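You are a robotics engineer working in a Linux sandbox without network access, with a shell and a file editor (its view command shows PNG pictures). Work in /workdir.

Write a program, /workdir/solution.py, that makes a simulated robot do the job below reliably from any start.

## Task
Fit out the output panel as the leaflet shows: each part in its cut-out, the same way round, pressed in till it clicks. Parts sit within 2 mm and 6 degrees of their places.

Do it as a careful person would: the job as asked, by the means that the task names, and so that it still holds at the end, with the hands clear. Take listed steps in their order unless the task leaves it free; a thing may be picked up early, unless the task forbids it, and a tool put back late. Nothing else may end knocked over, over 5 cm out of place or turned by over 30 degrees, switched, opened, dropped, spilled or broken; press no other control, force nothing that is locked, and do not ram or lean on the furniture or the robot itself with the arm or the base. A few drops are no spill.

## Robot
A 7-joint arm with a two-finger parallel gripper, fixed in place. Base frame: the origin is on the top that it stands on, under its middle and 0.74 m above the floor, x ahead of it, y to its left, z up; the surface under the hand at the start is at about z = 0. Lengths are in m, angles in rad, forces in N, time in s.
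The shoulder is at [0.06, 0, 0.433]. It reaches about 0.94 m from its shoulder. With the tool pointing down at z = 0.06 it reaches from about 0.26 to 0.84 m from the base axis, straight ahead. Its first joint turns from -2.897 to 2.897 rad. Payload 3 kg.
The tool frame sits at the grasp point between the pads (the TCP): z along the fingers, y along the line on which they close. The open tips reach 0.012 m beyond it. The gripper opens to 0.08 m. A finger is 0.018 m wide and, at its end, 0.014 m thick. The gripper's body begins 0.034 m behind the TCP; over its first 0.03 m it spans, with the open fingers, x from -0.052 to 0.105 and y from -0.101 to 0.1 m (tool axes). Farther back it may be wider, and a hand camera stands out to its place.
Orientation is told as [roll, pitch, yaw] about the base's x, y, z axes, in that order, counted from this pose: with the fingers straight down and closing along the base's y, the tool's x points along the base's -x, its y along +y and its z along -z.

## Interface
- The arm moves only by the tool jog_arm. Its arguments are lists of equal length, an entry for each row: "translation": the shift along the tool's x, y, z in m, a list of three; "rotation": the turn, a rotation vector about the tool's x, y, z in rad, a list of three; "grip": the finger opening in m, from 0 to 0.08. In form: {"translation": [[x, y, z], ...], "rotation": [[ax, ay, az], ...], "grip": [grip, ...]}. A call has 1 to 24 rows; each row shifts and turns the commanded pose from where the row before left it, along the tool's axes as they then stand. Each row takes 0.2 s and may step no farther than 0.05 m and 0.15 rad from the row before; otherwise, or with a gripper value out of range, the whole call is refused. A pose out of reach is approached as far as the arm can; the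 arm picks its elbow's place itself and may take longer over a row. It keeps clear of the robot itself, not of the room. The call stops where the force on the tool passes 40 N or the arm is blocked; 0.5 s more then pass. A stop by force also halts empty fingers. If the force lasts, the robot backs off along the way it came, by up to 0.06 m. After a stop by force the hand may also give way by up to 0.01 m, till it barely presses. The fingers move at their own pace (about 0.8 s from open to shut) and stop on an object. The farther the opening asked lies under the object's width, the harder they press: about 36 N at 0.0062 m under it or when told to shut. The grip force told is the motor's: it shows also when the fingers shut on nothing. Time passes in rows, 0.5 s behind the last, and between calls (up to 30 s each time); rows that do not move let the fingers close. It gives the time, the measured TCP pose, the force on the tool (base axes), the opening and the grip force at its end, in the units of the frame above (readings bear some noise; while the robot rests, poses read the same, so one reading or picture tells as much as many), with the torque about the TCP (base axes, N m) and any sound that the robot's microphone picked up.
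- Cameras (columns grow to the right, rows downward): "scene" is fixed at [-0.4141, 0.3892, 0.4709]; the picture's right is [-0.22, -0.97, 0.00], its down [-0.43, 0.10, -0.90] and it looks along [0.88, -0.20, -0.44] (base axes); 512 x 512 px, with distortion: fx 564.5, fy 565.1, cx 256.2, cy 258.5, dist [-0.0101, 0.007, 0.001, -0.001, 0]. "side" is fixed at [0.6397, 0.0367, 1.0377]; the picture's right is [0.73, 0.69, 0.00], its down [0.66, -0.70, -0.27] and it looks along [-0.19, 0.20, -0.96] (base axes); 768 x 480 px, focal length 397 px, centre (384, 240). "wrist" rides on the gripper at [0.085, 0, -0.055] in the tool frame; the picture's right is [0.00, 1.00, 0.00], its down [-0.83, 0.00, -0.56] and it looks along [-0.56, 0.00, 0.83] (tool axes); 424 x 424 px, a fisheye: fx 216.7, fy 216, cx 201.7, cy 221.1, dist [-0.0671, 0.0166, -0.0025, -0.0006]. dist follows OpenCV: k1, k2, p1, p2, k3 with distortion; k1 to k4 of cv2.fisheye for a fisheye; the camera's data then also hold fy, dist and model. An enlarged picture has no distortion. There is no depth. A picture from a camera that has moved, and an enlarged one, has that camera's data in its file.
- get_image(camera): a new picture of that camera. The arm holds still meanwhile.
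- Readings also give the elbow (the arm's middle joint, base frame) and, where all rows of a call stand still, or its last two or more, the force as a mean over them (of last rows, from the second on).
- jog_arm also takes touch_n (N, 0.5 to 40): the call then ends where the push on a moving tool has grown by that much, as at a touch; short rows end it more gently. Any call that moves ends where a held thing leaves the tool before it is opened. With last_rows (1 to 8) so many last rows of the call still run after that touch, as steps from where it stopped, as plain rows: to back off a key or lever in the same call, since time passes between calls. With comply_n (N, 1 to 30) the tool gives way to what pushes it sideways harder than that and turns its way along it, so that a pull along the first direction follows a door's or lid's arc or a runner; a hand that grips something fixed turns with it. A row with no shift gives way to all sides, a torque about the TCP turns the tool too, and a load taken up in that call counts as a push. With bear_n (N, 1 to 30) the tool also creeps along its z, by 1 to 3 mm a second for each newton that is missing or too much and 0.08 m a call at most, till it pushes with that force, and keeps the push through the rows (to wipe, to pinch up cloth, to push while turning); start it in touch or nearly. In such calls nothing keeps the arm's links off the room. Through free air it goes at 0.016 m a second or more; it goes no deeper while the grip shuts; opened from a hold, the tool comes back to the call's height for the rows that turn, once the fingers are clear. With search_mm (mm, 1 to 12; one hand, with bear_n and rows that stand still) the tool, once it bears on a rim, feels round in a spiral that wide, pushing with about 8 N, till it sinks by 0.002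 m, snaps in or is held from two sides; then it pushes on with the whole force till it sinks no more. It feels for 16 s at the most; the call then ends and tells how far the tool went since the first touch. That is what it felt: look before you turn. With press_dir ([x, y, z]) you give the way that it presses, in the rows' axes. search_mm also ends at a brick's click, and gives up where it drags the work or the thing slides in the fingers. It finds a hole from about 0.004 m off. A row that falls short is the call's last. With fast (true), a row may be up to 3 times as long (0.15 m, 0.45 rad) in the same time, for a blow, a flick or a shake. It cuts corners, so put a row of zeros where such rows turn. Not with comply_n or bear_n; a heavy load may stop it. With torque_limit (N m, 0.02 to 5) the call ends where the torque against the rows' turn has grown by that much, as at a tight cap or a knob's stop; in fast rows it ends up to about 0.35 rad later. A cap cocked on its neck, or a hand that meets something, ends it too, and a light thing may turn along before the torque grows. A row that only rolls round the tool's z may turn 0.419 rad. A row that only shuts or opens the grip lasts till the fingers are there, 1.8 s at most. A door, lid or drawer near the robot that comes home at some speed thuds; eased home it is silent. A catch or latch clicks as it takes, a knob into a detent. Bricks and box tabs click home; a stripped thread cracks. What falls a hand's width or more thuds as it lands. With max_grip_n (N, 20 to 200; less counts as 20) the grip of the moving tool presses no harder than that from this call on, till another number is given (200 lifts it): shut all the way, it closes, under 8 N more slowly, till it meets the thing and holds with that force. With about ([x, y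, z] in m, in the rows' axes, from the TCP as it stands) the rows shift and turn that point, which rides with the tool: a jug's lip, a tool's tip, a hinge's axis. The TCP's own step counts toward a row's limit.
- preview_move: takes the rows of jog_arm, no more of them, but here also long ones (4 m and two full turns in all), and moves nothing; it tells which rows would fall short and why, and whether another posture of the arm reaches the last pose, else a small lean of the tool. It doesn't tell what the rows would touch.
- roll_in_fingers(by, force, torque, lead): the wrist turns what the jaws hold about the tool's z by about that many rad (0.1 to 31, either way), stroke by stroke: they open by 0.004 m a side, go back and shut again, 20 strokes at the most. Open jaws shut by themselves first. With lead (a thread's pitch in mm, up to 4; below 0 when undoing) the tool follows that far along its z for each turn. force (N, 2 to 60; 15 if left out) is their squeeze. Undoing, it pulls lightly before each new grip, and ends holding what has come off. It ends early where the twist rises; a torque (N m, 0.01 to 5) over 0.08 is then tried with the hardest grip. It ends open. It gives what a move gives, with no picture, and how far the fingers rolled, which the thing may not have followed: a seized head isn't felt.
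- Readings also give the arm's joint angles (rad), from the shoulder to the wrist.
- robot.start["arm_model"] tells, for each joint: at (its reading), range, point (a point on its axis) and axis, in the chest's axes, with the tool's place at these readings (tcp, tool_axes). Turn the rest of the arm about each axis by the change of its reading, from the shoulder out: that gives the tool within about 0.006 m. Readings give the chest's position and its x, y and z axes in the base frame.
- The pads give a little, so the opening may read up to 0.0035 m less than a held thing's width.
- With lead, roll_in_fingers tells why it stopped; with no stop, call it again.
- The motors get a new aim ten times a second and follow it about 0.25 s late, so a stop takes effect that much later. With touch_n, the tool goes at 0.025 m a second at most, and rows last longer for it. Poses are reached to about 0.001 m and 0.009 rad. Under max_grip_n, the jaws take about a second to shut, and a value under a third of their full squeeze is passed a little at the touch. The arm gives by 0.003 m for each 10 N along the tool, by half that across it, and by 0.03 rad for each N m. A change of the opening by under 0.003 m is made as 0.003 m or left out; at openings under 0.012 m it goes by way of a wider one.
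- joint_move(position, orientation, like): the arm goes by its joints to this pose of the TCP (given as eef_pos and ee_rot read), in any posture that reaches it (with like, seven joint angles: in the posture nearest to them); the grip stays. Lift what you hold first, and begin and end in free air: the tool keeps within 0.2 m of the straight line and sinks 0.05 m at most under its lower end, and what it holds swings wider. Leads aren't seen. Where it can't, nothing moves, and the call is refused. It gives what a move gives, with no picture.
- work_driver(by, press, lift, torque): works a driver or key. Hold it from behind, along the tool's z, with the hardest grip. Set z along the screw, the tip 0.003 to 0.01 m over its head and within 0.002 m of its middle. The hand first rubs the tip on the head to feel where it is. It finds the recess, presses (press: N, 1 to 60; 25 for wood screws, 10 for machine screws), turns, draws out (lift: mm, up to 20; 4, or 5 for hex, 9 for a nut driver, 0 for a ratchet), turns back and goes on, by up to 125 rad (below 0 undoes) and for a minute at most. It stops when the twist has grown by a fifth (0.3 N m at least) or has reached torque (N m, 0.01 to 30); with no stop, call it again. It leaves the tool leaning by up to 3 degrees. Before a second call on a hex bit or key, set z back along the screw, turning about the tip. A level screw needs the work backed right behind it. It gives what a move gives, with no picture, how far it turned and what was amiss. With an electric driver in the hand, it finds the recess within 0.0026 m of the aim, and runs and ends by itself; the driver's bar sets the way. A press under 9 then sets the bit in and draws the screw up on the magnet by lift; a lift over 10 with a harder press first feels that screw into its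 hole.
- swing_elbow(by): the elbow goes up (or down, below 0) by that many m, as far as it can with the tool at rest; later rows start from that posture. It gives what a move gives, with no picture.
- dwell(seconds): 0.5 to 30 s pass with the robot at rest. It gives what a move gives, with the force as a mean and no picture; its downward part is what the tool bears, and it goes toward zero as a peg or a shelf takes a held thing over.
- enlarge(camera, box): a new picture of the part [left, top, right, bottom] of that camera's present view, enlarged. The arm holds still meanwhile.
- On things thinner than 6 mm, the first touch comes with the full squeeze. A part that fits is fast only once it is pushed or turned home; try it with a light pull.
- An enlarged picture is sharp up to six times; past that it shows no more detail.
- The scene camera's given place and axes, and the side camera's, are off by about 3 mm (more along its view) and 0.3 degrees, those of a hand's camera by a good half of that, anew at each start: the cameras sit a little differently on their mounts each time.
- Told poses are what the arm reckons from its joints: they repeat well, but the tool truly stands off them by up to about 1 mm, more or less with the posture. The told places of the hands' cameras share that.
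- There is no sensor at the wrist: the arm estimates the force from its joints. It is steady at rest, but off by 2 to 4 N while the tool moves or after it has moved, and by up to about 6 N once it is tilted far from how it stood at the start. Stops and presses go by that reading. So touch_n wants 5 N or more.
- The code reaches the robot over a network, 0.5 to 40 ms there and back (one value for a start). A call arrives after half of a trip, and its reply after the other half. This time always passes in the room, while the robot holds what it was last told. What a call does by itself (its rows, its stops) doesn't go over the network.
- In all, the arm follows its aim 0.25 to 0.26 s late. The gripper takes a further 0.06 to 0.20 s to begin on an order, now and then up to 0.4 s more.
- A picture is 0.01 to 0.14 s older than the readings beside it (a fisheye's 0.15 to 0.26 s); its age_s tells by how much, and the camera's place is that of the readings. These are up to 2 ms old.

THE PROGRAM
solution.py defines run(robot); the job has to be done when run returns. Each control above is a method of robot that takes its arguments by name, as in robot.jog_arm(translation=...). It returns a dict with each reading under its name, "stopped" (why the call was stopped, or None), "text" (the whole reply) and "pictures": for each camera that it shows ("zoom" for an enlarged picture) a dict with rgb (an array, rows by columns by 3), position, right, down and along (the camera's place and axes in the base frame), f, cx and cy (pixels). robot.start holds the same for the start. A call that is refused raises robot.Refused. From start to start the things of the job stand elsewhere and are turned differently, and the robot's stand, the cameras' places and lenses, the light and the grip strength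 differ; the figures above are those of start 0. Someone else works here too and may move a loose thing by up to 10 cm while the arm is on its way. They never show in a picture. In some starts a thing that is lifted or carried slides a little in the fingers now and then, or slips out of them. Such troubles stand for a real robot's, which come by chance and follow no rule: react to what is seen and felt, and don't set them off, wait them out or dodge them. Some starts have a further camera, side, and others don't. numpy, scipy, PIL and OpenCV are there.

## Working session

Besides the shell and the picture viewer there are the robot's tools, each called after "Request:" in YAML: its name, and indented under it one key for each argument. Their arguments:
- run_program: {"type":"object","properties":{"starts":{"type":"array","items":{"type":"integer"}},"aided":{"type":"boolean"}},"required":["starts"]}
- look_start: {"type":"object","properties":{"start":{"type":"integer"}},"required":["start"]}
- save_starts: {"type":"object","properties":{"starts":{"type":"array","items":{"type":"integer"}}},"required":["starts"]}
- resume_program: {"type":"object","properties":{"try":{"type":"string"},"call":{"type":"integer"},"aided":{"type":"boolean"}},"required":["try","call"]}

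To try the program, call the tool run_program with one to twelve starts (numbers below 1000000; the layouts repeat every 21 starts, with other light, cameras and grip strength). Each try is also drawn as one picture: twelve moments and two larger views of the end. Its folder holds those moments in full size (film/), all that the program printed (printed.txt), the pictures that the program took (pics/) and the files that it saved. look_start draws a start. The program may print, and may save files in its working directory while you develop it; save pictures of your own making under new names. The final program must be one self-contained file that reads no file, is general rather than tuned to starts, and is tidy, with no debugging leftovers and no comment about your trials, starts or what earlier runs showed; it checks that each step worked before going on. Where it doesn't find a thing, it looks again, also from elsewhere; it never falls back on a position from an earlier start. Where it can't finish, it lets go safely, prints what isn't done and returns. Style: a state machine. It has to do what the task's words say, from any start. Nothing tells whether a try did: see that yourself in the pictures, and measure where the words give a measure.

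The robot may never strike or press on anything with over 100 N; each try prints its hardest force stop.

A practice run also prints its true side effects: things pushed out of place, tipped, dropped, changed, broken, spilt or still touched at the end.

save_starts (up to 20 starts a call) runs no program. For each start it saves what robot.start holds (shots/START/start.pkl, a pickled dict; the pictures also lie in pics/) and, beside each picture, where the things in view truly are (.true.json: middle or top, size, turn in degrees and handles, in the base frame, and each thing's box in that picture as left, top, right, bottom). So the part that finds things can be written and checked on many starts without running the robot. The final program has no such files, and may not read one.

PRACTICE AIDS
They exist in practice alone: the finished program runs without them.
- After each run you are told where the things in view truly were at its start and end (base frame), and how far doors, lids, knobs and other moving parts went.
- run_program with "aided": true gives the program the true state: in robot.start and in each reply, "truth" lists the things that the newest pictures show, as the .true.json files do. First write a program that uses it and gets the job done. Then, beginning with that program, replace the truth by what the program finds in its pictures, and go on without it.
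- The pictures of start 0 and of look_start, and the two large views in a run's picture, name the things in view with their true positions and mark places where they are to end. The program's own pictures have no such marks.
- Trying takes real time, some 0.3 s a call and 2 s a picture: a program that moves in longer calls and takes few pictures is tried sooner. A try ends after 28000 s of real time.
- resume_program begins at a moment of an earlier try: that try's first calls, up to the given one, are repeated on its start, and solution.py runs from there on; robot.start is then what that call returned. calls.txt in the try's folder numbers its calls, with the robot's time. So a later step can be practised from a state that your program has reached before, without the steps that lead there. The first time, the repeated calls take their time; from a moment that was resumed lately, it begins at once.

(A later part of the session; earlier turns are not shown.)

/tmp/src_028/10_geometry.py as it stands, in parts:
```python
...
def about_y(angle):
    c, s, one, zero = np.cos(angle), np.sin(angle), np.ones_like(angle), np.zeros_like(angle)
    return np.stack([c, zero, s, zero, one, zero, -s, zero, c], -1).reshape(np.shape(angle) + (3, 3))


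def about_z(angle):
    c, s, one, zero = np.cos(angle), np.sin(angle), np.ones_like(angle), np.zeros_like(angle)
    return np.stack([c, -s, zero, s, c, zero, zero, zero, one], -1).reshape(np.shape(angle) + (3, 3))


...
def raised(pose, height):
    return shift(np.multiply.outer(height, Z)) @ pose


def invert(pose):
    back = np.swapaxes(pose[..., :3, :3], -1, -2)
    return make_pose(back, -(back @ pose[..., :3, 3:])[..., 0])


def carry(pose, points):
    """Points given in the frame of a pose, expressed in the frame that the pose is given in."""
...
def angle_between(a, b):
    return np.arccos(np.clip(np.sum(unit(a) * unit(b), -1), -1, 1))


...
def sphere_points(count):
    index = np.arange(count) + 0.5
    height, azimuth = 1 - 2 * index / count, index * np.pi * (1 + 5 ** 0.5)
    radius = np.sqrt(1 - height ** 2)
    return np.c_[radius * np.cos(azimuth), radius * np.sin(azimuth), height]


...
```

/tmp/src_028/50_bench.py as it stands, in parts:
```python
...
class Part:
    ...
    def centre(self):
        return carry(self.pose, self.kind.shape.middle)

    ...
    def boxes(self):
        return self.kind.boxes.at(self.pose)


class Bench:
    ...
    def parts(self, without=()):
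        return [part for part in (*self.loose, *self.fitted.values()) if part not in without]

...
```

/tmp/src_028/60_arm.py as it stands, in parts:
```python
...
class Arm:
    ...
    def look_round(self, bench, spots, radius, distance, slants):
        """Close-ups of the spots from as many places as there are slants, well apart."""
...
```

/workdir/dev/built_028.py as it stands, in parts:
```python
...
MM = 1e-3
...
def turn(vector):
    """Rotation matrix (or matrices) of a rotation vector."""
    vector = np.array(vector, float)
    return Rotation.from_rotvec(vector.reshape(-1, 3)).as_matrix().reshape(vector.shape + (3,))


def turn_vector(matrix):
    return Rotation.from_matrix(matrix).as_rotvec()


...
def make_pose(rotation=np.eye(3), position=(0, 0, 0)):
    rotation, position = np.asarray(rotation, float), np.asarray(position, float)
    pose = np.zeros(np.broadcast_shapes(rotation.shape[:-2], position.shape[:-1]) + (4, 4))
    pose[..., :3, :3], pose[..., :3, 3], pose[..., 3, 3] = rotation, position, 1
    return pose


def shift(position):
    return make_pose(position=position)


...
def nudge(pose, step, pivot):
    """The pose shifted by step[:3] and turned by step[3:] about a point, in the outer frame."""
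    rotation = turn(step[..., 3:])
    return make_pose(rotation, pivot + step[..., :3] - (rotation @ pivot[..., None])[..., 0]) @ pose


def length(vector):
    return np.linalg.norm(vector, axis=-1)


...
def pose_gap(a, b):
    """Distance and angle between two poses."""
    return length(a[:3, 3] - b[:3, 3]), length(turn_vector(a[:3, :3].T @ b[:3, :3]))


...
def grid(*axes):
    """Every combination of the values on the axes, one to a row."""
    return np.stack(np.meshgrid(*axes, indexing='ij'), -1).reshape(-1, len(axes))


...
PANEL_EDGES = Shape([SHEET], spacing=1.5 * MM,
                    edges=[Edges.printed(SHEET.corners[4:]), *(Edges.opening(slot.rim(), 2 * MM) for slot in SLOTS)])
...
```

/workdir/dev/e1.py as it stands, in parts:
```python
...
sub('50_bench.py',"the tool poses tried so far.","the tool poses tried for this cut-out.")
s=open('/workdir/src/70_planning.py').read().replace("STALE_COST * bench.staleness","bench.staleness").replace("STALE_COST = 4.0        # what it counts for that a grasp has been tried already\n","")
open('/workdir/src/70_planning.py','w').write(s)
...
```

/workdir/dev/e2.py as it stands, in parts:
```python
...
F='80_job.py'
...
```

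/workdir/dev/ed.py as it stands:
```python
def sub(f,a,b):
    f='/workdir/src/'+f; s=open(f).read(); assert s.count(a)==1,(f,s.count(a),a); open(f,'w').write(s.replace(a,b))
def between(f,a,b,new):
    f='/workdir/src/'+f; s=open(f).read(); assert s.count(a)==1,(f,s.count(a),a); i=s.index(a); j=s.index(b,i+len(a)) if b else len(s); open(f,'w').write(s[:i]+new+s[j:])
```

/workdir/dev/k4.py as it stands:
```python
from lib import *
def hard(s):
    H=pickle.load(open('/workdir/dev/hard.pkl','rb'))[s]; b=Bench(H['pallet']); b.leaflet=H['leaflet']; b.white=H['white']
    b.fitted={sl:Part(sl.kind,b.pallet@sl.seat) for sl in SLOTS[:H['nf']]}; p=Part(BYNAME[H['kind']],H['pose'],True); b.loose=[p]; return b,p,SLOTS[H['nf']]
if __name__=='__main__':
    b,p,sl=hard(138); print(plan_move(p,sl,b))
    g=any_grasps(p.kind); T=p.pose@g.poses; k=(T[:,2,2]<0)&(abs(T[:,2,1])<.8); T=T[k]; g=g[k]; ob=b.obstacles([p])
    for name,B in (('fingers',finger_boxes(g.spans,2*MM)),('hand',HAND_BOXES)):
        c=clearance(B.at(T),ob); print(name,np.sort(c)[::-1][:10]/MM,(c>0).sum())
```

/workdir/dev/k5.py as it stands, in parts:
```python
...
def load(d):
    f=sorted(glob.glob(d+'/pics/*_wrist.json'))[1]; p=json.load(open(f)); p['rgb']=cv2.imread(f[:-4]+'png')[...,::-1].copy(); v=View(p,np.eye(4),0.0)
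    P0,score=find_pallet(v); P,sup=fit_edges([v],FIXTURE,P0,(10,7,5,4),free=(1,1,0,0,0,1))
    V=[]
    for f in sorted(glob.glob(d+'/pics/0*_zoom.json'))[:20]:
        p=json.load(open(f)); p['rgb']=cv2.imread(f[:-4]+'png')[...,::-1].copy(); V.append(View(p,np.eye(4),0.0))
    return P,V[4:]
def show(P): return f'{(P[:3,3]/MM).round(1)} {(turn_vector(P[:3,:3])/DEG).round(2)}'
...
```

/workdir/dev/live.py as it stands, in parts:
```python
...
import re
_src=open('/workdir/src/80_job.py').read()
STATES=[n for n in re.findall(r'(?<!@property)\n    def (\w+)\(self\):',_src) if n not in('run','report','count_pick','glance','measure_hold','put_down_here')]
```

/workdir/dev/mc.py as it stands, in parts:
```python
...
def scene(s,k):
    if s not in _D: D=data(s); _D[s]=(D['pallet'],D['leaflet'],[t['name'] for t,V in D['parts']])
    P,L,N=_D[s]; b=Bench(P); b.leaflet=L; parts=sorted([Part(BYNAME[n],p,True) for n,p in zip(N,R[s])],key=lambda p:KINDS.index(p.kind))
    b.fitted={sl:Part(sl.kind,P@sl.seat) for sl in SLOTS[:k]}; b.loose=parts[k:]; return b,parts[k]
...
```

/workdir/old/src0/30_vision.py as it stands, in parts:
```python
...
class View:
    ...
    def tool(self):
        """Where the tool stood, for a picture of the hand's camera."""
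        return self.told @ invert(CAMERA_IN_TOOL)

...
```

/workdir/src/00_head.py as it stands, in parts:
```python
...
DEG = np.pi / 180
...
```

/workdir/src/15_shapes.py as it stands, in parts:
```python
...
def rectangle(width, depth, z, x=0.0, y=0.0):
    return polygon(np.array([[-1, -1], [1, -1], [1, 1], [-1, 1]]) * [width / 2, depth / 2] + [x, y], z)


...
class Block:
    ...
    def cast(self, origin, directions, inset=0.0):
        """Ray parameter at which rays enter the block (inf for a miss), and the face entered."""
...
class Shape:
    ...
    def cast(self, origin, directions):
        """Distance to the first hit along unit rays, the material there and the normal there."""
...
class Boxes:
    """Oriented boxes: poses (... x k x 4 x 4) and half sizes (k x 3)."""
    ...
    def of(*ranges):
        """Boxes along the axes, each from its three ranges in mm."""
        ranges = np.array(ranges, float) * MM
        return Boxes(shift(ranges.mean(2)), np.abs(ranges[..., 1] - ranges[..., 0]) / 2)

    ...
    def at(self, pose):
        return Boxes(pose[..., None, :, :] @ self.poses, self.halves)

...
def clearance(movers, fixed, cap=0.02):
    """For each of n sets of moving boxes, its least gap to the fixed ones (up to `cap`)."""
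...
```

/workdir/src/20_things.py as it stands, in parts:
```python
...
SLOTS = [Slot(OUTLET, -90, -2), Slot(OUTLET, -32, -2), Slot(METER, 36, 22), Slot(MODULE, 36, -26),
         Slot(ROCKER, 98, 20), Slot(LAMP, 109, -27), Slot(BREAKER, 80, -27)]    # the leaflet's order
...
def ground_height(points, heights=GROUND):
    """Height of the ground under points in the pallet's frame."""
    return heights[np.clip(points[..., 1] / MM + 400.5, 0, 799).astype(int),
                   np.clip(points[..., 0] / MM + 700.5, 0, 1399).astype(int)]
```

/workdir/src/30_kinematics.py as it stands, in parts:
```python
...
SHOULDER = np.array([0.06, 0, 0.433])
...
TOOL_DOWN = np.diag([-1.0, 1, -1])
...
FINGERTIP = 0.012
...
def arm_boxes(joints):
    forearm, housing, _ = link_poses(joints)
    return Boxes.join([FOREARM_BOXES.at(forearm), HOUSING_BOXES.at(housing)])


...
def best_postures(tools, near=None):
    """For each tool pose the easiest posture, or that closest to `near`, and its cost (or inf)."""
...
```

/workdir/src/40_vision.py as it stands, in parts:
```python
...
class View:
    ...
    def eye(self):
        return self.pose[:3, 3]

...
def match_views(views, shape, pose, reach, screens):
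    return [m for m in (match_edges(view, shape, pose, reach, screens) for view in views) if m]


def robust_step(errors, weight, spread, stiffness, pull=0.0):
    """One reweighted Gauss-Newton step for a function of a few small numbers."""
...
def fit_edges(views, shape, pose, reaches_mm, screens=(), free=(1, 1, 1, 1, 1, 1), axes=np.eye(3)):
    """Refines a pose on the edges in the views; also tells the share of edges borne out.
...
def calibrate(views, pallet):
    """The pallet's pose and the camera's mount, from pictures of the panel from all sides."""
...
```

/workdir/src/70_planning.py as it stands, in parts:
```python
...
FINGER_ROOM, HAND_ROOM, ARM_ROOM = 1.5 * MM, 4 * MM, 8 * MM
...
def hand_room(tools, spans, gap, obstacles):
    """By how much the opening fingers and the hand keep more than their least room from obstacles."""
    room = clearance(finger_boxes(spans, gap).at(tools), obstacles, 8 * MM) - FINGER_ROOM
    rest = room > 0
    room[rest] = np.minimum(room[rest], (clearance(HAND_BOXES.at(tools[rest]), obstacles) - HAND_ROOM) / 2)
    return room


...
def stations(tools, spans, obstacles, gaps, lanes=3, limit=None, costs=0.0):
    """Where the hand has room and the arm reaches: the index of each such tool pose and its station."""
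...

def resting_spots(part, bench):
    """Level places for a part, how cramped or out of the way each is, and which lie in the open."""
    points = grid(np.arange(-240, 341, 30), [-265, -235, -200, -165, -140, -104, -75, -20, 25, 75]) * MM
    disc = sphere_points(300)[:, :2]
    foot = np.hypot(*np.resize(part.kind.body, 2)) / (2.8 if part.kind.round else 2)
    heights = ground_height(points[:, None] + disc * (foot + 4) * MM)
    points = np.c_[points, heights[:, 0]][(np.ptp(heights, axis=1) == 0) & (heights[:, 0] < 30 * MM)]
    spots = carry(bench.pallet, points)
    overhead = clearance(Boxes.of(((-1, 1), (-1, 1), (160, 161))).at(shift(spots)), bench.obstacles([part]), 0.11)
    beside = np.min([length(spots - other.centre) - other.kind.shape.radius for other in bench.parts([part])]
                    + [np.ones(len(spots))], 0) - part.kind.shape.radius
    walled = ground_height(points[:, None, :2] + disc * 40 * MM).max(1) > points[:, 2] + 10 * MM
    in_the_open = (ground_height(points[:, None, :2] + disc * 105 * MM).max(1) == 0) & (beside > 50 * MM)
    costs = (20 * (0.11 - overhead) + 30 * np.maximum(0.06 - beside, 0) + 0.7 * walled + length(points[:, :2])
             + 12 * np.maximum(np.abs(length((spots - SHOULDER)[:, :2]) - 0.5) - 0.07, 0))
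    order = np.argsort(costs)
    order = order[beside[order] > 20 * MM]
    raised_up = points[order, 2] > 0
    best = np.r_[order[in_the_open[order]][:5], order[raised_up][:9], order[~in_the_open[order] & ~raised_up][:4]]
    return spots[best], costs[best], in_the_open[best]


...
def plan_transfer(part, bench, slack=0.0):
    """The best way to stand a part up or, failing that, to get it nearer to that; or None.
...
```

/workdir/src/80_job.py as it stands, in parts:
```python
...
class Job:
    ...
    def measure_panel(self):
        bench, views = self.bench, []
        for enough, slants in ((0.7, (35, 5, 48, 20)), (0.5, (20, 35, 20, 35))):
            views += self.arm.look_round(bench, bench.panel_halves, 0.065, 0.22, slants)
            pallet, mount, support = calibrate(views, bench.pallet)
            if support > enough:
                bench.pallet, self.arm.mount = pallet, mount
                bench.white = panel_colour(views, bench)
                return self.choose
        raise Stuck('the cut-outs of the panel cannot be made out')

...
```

```bash
cd /workdir/dev; export OMP_NUM_THREADS=1 OPENBLAS_NUM_THREADS=1; python - <<'E'
from ed import *
between('40_vision.py','def calibrate(views, pallet):','def find_pallet','''def calibrate(views, pallet):
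    """The pallet's pose, the camera's mount, and the share of the views that show the panel's edges well."""
    guesses = pallet @ shift(grid([0, -8, 8], [0, -8, 8], [0]) * MM)
    mount, found = np.eye(4), []
    for view in views:
        view.pose = view.told
        pose, support = max((fit_edges([view], PANEL_EDGES, guess, (5, 4, 3, 2, 1.4, 1, 0.7)) for guess in guesses),
                            key=lambda fit: fit[1])
        if support > 0.8:
            found += match_views([view], PANEL_EDGES, pose, 0.5 * MM, ())

    def stepped(step):
        return nudge(pallet, step[:6], pallet[:3, 3]), mount @ make_pose(turn(step[9:]), step[6:9])

    def errors(step):
        moved, remounted = stepped(step)
        for view in views:
            view.pose = view.told @ remounted
        return np.concatenate([m.errors(moved) for m in found])

    spreads = np.array([9 * MM, 9 * MM, 1 * MM, 0.002, 0.002, 0.1, 2 * MM, 2 * MM, 3.5 * MM, 0.004, 0.004, 0.004])
    for spread in np.array([8, 4, 2, 1, 0.6, 0.4]) * MM if found else ():
        pull = np.r_[0, 0, pallet[2, 3], np.cross(Z, pallet[:3, 2]), mount[:3, 3], turn_vector(mount[:3, :3])]
        step = robust_step(errors, 0.02 * np.concatenate([m.weight for m in found]), spread, 1 / spreads ** 2, pull)
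        pallet, mount = stepped(step)
    for view in views:
        view.pose = view.told @ mount
    return pallet, mount, len(found) / max(len(views), 1)


''')
E
cat > k6.py <<'E'
from k5 import *
import importlib.util
sp=importlib.util.spec_from_file_location('old','built_028.py'); old=importlib.util.module_from_spec(sp); sys.modules['old']=old; sp.loader.exec_module(old)
D=sorted(sum((glob.glob(f'/workdir/runs/{p}_start*') for p in ('018','022','023','028','029')),[]))[int(sys.argv[1])::2]
for d in D:
    P,V=load(d); V=V[:8]; Q0,m0,s0=old.calibrate(V,P); t=time.time(); Q,m,su=calibrate(V,P); t=time.time()-t; F=[]
    for x in V: F.append(fit_edges([x],PANEL_EDGES,Q,(2,1.2,.7),free=(1,1,0,0,0,0)))
    print(f'{max(length((f[0]-Q)[:2,3]) for f in F)/MM:.1f}',d.split('start')[1],f'rough {length((P-Q)[:2,3])/MM:.1f} share {su:.2f} old {s0:.2f} dP {pose_gap(Q,Q0)[0]/MM:.1f} dm {pose_gap(m,m0)[0]/MM:.1f} z {Q[2,3]/MM:.1f}',show(m),f'{t:.0f}s',flush=True)
E
(python k6.py 0 > o1.txt &); python k6.py 1 > o2.txt; sleep 12; sort -rn o1.txt o2.txt | head -22;  awk '{print $6}' o1.txt o2.txt | sort | uniq -c;  awk '{print $10,$12}' o1.txt o2.txt | sort -k2 -rn | head -8
```

```text
2.2 129 rough 8.2 share 1.00 old 0.33 dP 5.7 dm 1.9 z -0.3 [0.5 0.4 1.8] [-0.03  0.   -0.07] 1s
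1.7 104 rough 6.0 share 0.88 old 0.82 dP 0.1 dm 0.1 z 0.0 [1.1 1.  1.1] [-0.03  0.08  0.11] 1s
1.1 94 rough 2.8 share 0.88 old 0.77 dP 0.9 dm 0.8 z 0.6 [-0.   0.2 -1.5] [ 0.06 -0.06 -0.09] 2s
0.9 84 rough 3.9 share 0.75 old 0.91 dP 0.6 dm 0.4 z -0.6 [1.  0.9 0.3] [-0.03  0.09  0.06] 2s
0.8 138 rough 2.2 share 1.00 old 0.83 dP 0.1 dm 0.2 z -1.4 [-1.1  0.7  2.1] [-0.04 -0.01  0.08] 1s
0.7 99 rough 2.2 share 1.00 old 0.89 dP 0.2 dm 0.2 z 0.3 [ 0.2 -0.6  1. ] [ 0.03  0.   -0.02] 1s
0.6 87 rough 0.3 share 1.00 old 0.92 dP 0.0 dm 0.2 z -0.8 [ 1.1 -0.3 -2.8] [-0.06  0.06  0.04] 2s
0.6 114 rough 0.1 share 1.00 old 0.94 dP 0.0 dm 0.1 z -0.4 [-0.5 -0.8  3. ] [0.12 0.07 0.18] 2s
0.6 105 rough 2.0 share 1.00 old 0.92 dP 0.0 dm 0.0 z -0.4 [-0.1 -1.4  0.3] [0.12 0.03 0.1 ] 1s
0.5 96 rough 1.4 share 1.00 old 0.92 dP 0.0 dm 0.1 z 0.2 [1.1 0.1 1.5] [-0.02  0.   -0.03] 1s
0.5 93 rough 0.8 share 0.88 old 0.91 dP 0.0 dm 0.1 z -0.3 [-0.4 -2.1  1.6] [0.11 0.08 0.17] 1s
0.5 89 rough 4.1 share 0.50 old 0.94 dP 0.3 dm 0.4 z 0.1 [-2.2 -1.5 -2.7] [ 0.06 -0.1  -0.02] 1s
0.5 86 rough 1.7 share 1.00 old 0.91 dP 0.1 dm 0.2 z 0.4 [ 0.6 -1.3  4.3] [0.12 0.12 0.12] 1s
0.5 70 rough 2.7 share 0.75 old 0.94 dP 0.4 dm 0.3 z 0.1 [ 1.9 -0.8  3.5] [ 0.14  0.07 -0.  ] 1s
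0.5 137 rough 2.4 share 1.00 old 0.91 dP 0.1 dm 0.1 z 0.0 [ 1.1 -1.2 -2.3] [ 0.06 -0.02 -0.07] 2s
0.5 127 rough 4.5 share 1.00 old 0.94 dP 0.0 dm 0.1 z 0.2 [ 1.9  0.1 -0.1] [0.04 0.07 0.  ] 1s
0.5 121 rough 2.4 share 1.00 old 0.91 dP 0.0 dm 0.1 z 0.2 [1.3 1.5 3. ] [0.06 0.04 0.01] 1s
0.5 108 rough 2.2 share 1.00 old 0.89 dP 0.0 dm 0.1 z 0.4 [ 1.7 -0.1  0.6] [-0.    0.11  0.03] 1s
0.5 106 rough 1.3 share 1.00 old 0.95 dP 0.1 dm 0.2 z 0.5 [ 0.8  0.5 -0.1] [ 0.06  0.02 -0.01] 1s
0.5 103 rough 3.8 share 0.88 old 0.95 dP 0.1 dm 0.1 z -0.5 [1.  1.4 1.8] [-0.05  0.02 -0.03] 2s
0.5 101 rough 2.1 share 1.00 old 0.91 dP 0.2 dm 0.1 z -0.3 [1.6 0.8 3.1] [ 0.06  0.02 -0.04] 2s
0.4 98 rough 3.0 share 0.75 old 0.93 dP 0.1 dm 0.2 z 0.3 [ 0.3 -1.1 -2.5] [ 0.07  0.01 -0.01] 1s
      1 0.50
      4 0.75
      8 0.88
     47 1.00
5.7 1.9
0.9 0.8
0.6 0.4
0.4 0.4
0.3 0.4
0.4 0.3
0.4 0.2
0.2 0.2
```

```bash
cd /workdir/dev; export OMP_NUM_THREADS=1 OPENBLAS_NUM_THREADS=1; python - <<'E'
from ed import *
sub('40_vision.py','''    guesses = pallet @ shift(grid([0, -8, 8], [0, -8, 8], [0]) * MM)
''','''    guesses = pallet @ shift(grid(range(-10, 11, 5), range(-10, 11, 5), [0]) * MM)
''')
sub('40_vision.py','''        pose, support = max((fit_edges([view], PANEL_EDGES, guess, (5, 4, 3, 2, 1.4, 1, 0.7)) for guess in guesses),
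                            key=lambda fit: fit[1])
''','''        fits = [fit_edges([view], PANEL_EDGES, guess, (4, 3, 2, 1.4), free=(1, 1, 1, 0, 0, 1)) for guess in guesses]
        pose, support = fit_edges([view], PANEL_EDGES, max(fits, key=lambda fit: fit[1])[0], (1.4, 1, 0.7))
''')
sub('80_job.py','''        for enough, slants in ((0.7, (35, 5, 48, 20)), (0.5, (20, 35, 20, 35))):
            views += self.arm.look_round(bench, bench.panel_halves, 0.065, 0.22, slants)
            pallet, mount, support = calibrate(views, bench.pallet)
            if support > enough:
''','''        for enough, slants in ((0.7, (35, 5, 48, 20)), (0.3, (20, 35, 20, 35))):
            views += self.arm.look_round(bench, bench.panel_halves, 0.065, 0.22, slants)
            pallet, mount, share = calibrate(views, bench.pallet)
            if share > enough:
''')
E
(python k6.py 0 > o1.txt &); python k6.py 1 > o2.txt; sleep 12; sort -rn o1.txt o2.txt | head -6;  awk '{print $6}' o1.txt o2.txt | sort | uniq -c;  awk '{print $10,$12}' o1.txt o2.txt | sort -k2 -rn | head -5
```

```text
2.2 129 rough 8.2 share 1.00 old 0.33 dP 5.7 dm 1.9 z -0.3 [0.5 0.4 1.8] [-0.03  0.   -0.07] 2s
1.7 104 rough 6.0 share 1.00 old 0.82 dP 0.0 dm 0.1 z 0.1 [1.1 0.9 1. ] [-0.05  0.08  0.12] 2s
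0.9 94 rough 2.8 share 1.00 old 0.77 dP 0.4 dm 0.4 z 0.1 [-0.2  0.2 -1.2] [ 0.08 -0.03  0.03] 2s
0.7 99 rough 2.2 share 1.00 old 0.89 dP 0.2 dm 0.2 z 0.3 [ 0.2 -0.6  1. ] [ 0.03  0.   -0.02] 2s
0.7 138 rough 2.2 share 1.00 old 0.83 dP 0.0 dm 0.1 z -1.5 [-1.2  0.7  2.2] [-0.04 -0.01  0.09] 2s
0.6 87 rough 0.3 share 1.00 old 0.92 dP 0.0 dm 0.2 z -0.8 [ 1.1 -0.3 -2.8] [-0.06  0.05  0.04] 2s
      1 0.88
     59 1.00
5.7 1.9
0.4 0.4
0.3 0.3
0.2 0.2
0.2 0.2
```

```bash
cd /workdir/dev; export OMP_NUM_THREADS=1 OPENBLAS_NUM_THREADS=1; cat >> ../src/70_planning.py <<'E'


def hardship(centres, part, bench):
    """How far off, overhung or hemmed in a part would lie with its middle at these points."""
    on_pallet = carry(invert(bench.pallet), centres)
    around = ground_height(on_pallet[:, None, :2] + sphere_points(300)[:, :2] * (part.kind.shape.radius + 25 * MM))
    walled = np.mean(around > ground_height(on_pallet)[:, None], 1)
    return (30 * np.maximum(length(centres - SHOULDER) - 0.85, 0) - 20 * room_overhead(centres, part, bench)
            + 4 * walled + 30 * np.maximum(0.04 - room_beside(centres, part, bench), 0))


def bearing_spots(part):
    """Level places on top of a part, over its body so that it does not tip under a finger."""
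    kind, back = part.kind, invert(part.pose)
    across = [np.linspace(-1, 1, 3) * (1 if kind.round else side / 2 - 3) for side in np.resize(kind.body, 2)]
    above = carry(part.pose, grid(*across, np.linspace(5, kind.neck - 4, 3)) * MM) + 0.1 * Z
    depth, _, normal = kind.shape.cast(carry(back, above), np.tile(-back[:3, 2], (len(above), 1)))
    spots = []
    for spot in (above - np.outer(np.minimum(depth, 1), Z))[normal @ back[:3, 2] > 0.96]:
        if all(length(spot - other) > 5 * MM for other in spots):
            spots.append(spot)
    return np.reshape(spots, (-1, 3))


def plan_drag(part, bench, rng):
    """Where the shut fingertips can bear on a part, and the pull that draws it to a better place; or None."""
    obstacles, outward = bench.obstacles(without=[part]), part.centre - SHOULDER
    tilt, azimuth, roll = grid([5, 22, 35, 45, 53, 60, 66], range(0, 360, 20), range(0, 360, 30)).T * DEG
    axes = about_z(azimuth + np.arctan2(outward[1], outward[0])) @ about_y(-tilt) @ TOOL_DOWN @ about_z(roll)
    tips = carry(make_pose(axes), rectangle(13, 28, FINGERTIP / MM))
    lowest = tips[..., 2:] < tips[..., 2:].min(1, keepdims=True) + 0.5 * MM
    contact = np.sum(tips * lowest, 1) / lowest.sum(1)
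    lifted = raised(part.pose, 6 * MM)
    least_room = min(clearance(part.boxes.at(raised(np.eye(4), [6 * MM])), obstacles)[0], 2 * MM) - 0.2 * MM
    angle, distance = grid(np.arange(0, 360, 15) * DEG, [0.025, 0.05]).T
    pulls = distance[:, None] * (about_z(angle) @ X)
    for share in (0.2, 0.4, 0.7, 1):
        pulls = pulls[clearance(part.kind.boxes.at(shift(share * pulls) @ lifted), obstacles) > least_room]
    gains = hardship(part.centre[None], part, bench) - hardship(part.centre + pulls, part, bench)
    pulls, gains, options = pulls[gains > 0.2], gains[gains > 0.2], []
    for spot in bearing_spots(part) if len(pulls) else ():
        costs = 40 * length((spot - part.centre)[:2]) + 0.5 * tilt + 0.5 * (lowest.sum(1) < 2) + 0.3 * rng.random(len(axes))
        for _, station in stations(make_pose(axes, spot - contact), 0.0, obstacles, [0.0], 2, 40, costs)[:5]:
            clear = np.ones(len(pulls), bool)
            for tools in (shift(pulls / 2) @ station.tool, shift(pulls) @ station.tool, shift(pulls) @ station.mouth):
                joints, effort = best_postures(tools, np.tile(station.joints, (len(tools), 1)))
                clear &= ((hand_room(tools, np.zeros(len(tools)), 0, obstacles) > 0) & np.isfinite(effort)
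                          & (clearance(arm_boxes(joints), obstacles) > ARM_ROOM))
            options += [(station.cost - 3 * gain, station, pull) for gain, pull in zip(gains[clear], pulls[clear])]
    return min(options, key=lambda option: option[0])[1:] if options else None
E
python - <<'E'
from ed import *
sub('70_planning.py','''def resting_spots(part, bench):''','''def room_overhead(points, part, bench):
    """How much room the hand's body has over these points."""
    return clearance(Boxes.of(((-1, 1), (-1, 1), (160, 161))).at(shift(points)), bench.obstacles([part]), 0.11)


def room_beside(points, part, bench):
    """The gap between a part at these points and the nearest other one."""
    return np.min([length(points - other.centre) - other.kind.shape.radius for other in bench.parts([part])]
                  + [np.ones(len(points))], 0) - part.kind.shape.radius


def resting_spots(part, bench):''')
between('70_planning.py','    overhead = clearance(Boxes.of(','    walled = ground_height(points[:, None','''    overhead, beside = room_overhead(spots, part, bench), room_beside(spots, part, bench)
''')
E
cat > k8.py <<'E'
from k4 import *
import mc
def sim(b,p,sl):
    out=[]
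    for k in range(4):
        t=time.time(); d=plan_drag(p,b,np.random.default_rng(k)); t=time.time()-t
        if not d: return out+['NODRAG']
        st,pull=d; out.append(f'tilt{angle_between(st.tool[:3,2],-Z)/DEG:.0f} pull{(pull@b.pallet[:3,:3]/MM)[:2].round()} c{st.cost:.1f} {t:.0f}s'); p.pose=shift(pull)@p.pose
        if plan_transfer(p,b): return out+['OK']
    return out+['NEVER']
if sys.argv[1]=='hard':
    for s in (127,138): print(s,sim(*hard(s)))
else:
    C=pickle.load(open('mc.pkl','rb'))
    for i in [14,32,36,50,51,62,66,67,72,139,140,169,171,207,213,217,227,257,276,327,342,343,354,367,371,380,389,446,448,456,472,479,492,506,512,515,532,540,550,553,579,584,590,593,595][int(sys.argv[1])::2]:
        s,k,p=C[i]; b,part=mc.scene(s,k); part.pose=p
        print(i,s,part.kind.name.split()[-1],f't{part.tilt/DEG:.0f}',(carry(invert(b.pallet),part.centre)/MM).round()[:2],f'{length(part.centre-SHOULDER):.3f}',*sim(b,part,SLOTS[k]),flush=True)
E
python k8.py hard; (python k8.py 0 > o1.txt &); timeout 500 python k8.py 1 > o2.txt; sleep 10; cat o1.txt o2.txt
```

```text
Traceback (most recent call last):
  File "/workdir/dev/k8.py", line 12, in <module>
    for s in (127,138): print(s,sim(*hard(s)))
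                                ~~~^^^^^^^^^^
  File "/workdir/dev/k8.py", line 6, in sim
    t=time.time(); d=plan_drag(p,b,np.random.default_rng(k)); t=time.time()-t
                     ~~~~~~~~~^^^^^^^^^^^^^^^^^^^^^^^^^^^^^^
  File "/workdir/src/70_planning.py", line 337, in plan_drag
    for _, station in stations(make_pose(axes, spot - contact), 0.0, obstacles, [0.0], 2, 40, costs)[:5]:
                      ~~~~~~~~^^^^^^^^^^^^^^^^^^^^^^^^^^^^^^^^^^^^^^^^^^^^^^^^^^^^^^^^^^^^^^^^^^^^^^
  File "/workdir/src/70_planning.py", line 101, in stations
    room = hand_room(tools[index], spans[index], gap, obstacles)
                     ~~~~~^^^^^^^
IndexError: index 1512 is out of bounds for axis 0 with size 1512
Traceback (most recent call last):
  File "/workdir/dev/k8.py", line 17, in <module>
    print(i,s,part.kind.name.split()[-1],f't{part.tilt/DEG:.0f}',(carry(invert(b.pallet),part.centre)/MM).round()[:2],f'{length(part.centre-SHOULDER):.3f}',*sim(b,part,SLOTS[k]),flush=True)
                                                                                                                                                             ~~~^^^^^^^^^^^^^^^^^
  File "/workdir/dev/k8.py", line 6, in sim
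    t=time.time(); d=plan_drag(p,b,np.random.default_rng(k)); t=time.time()-t
                     ~~~~~~~~~^^^^^^^^^^^^^^^^^^^^^^^^^^^^^^
  File "/workdir/src/70_planning.py", line 337, in plan_drag
    for _, station in stations(make_pose(axes, spot - contact), 0.0, obstacles, [0.0], 2, 40, costs)[:5]:
                      ~~~~~~~~^^^^^^^^^^^^^^^^^^^^^^^^^^^^^^^^^^^^^^^^^^^^^^^^^^^^^^^^^^^^^^^^^^^^^^
  File "/workdir/src/70_planning.py", line 101, in stations
    room = hand_room(tools[index], spans[index], gap, obstacles)
                     ~~~~~^^^^^^^
IndexError: index 1512 is out of bounds for axis 0 with size 1512
Traceback (most recent call last):
  File "/workdir/dev/k8.py", line 17, in <module>
    print(i,s,part.kind.name.split()[-1],f't{part.tilt/DEG:.0f}',(carry(invert(b.pallet),part.centre)/MM).round()[:2],f'{length(part.centre-SHOULDER):.3f}',*sim(b,part,SLOTS[k]),flush=True)
                                                                                                                                                             ~~~^^^^^^^^^^^^^^^^^
  File "/workdir/dev/k8.py", line 6, in sim
    t=time.time(); d=plan_drag(p,b,np.random.default_rng(k)); t=time.time()-t
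                     ~~~~~~~~~^^^^^^^^^^^^^^^^^^^^^^^^^^^^^^
  File "/workdir/src/70_planning.py", line 337, in plan_drag
    for _, station in stations(make_pose(axes, spot - contact), 0.0, obstacles, [0.0], 2, 40, costs)[:5]:
                      ~~~~~~~~^^^^^^^^^^^^^^^^^^^^^^^^^^^^^^^^^^^^^^^^^^^^^^^^^^^^^^^^^^^^^^^^^^^^^^
  File "/workdir/src/70_planning.py", line 101, in stations
    room = hand_room(tools[index], spans[index], gap, obstacles)
                     ~~~~~^^^^^^^
IndexError: index 1512 is out of bounds for axis 0 with size 1512
```

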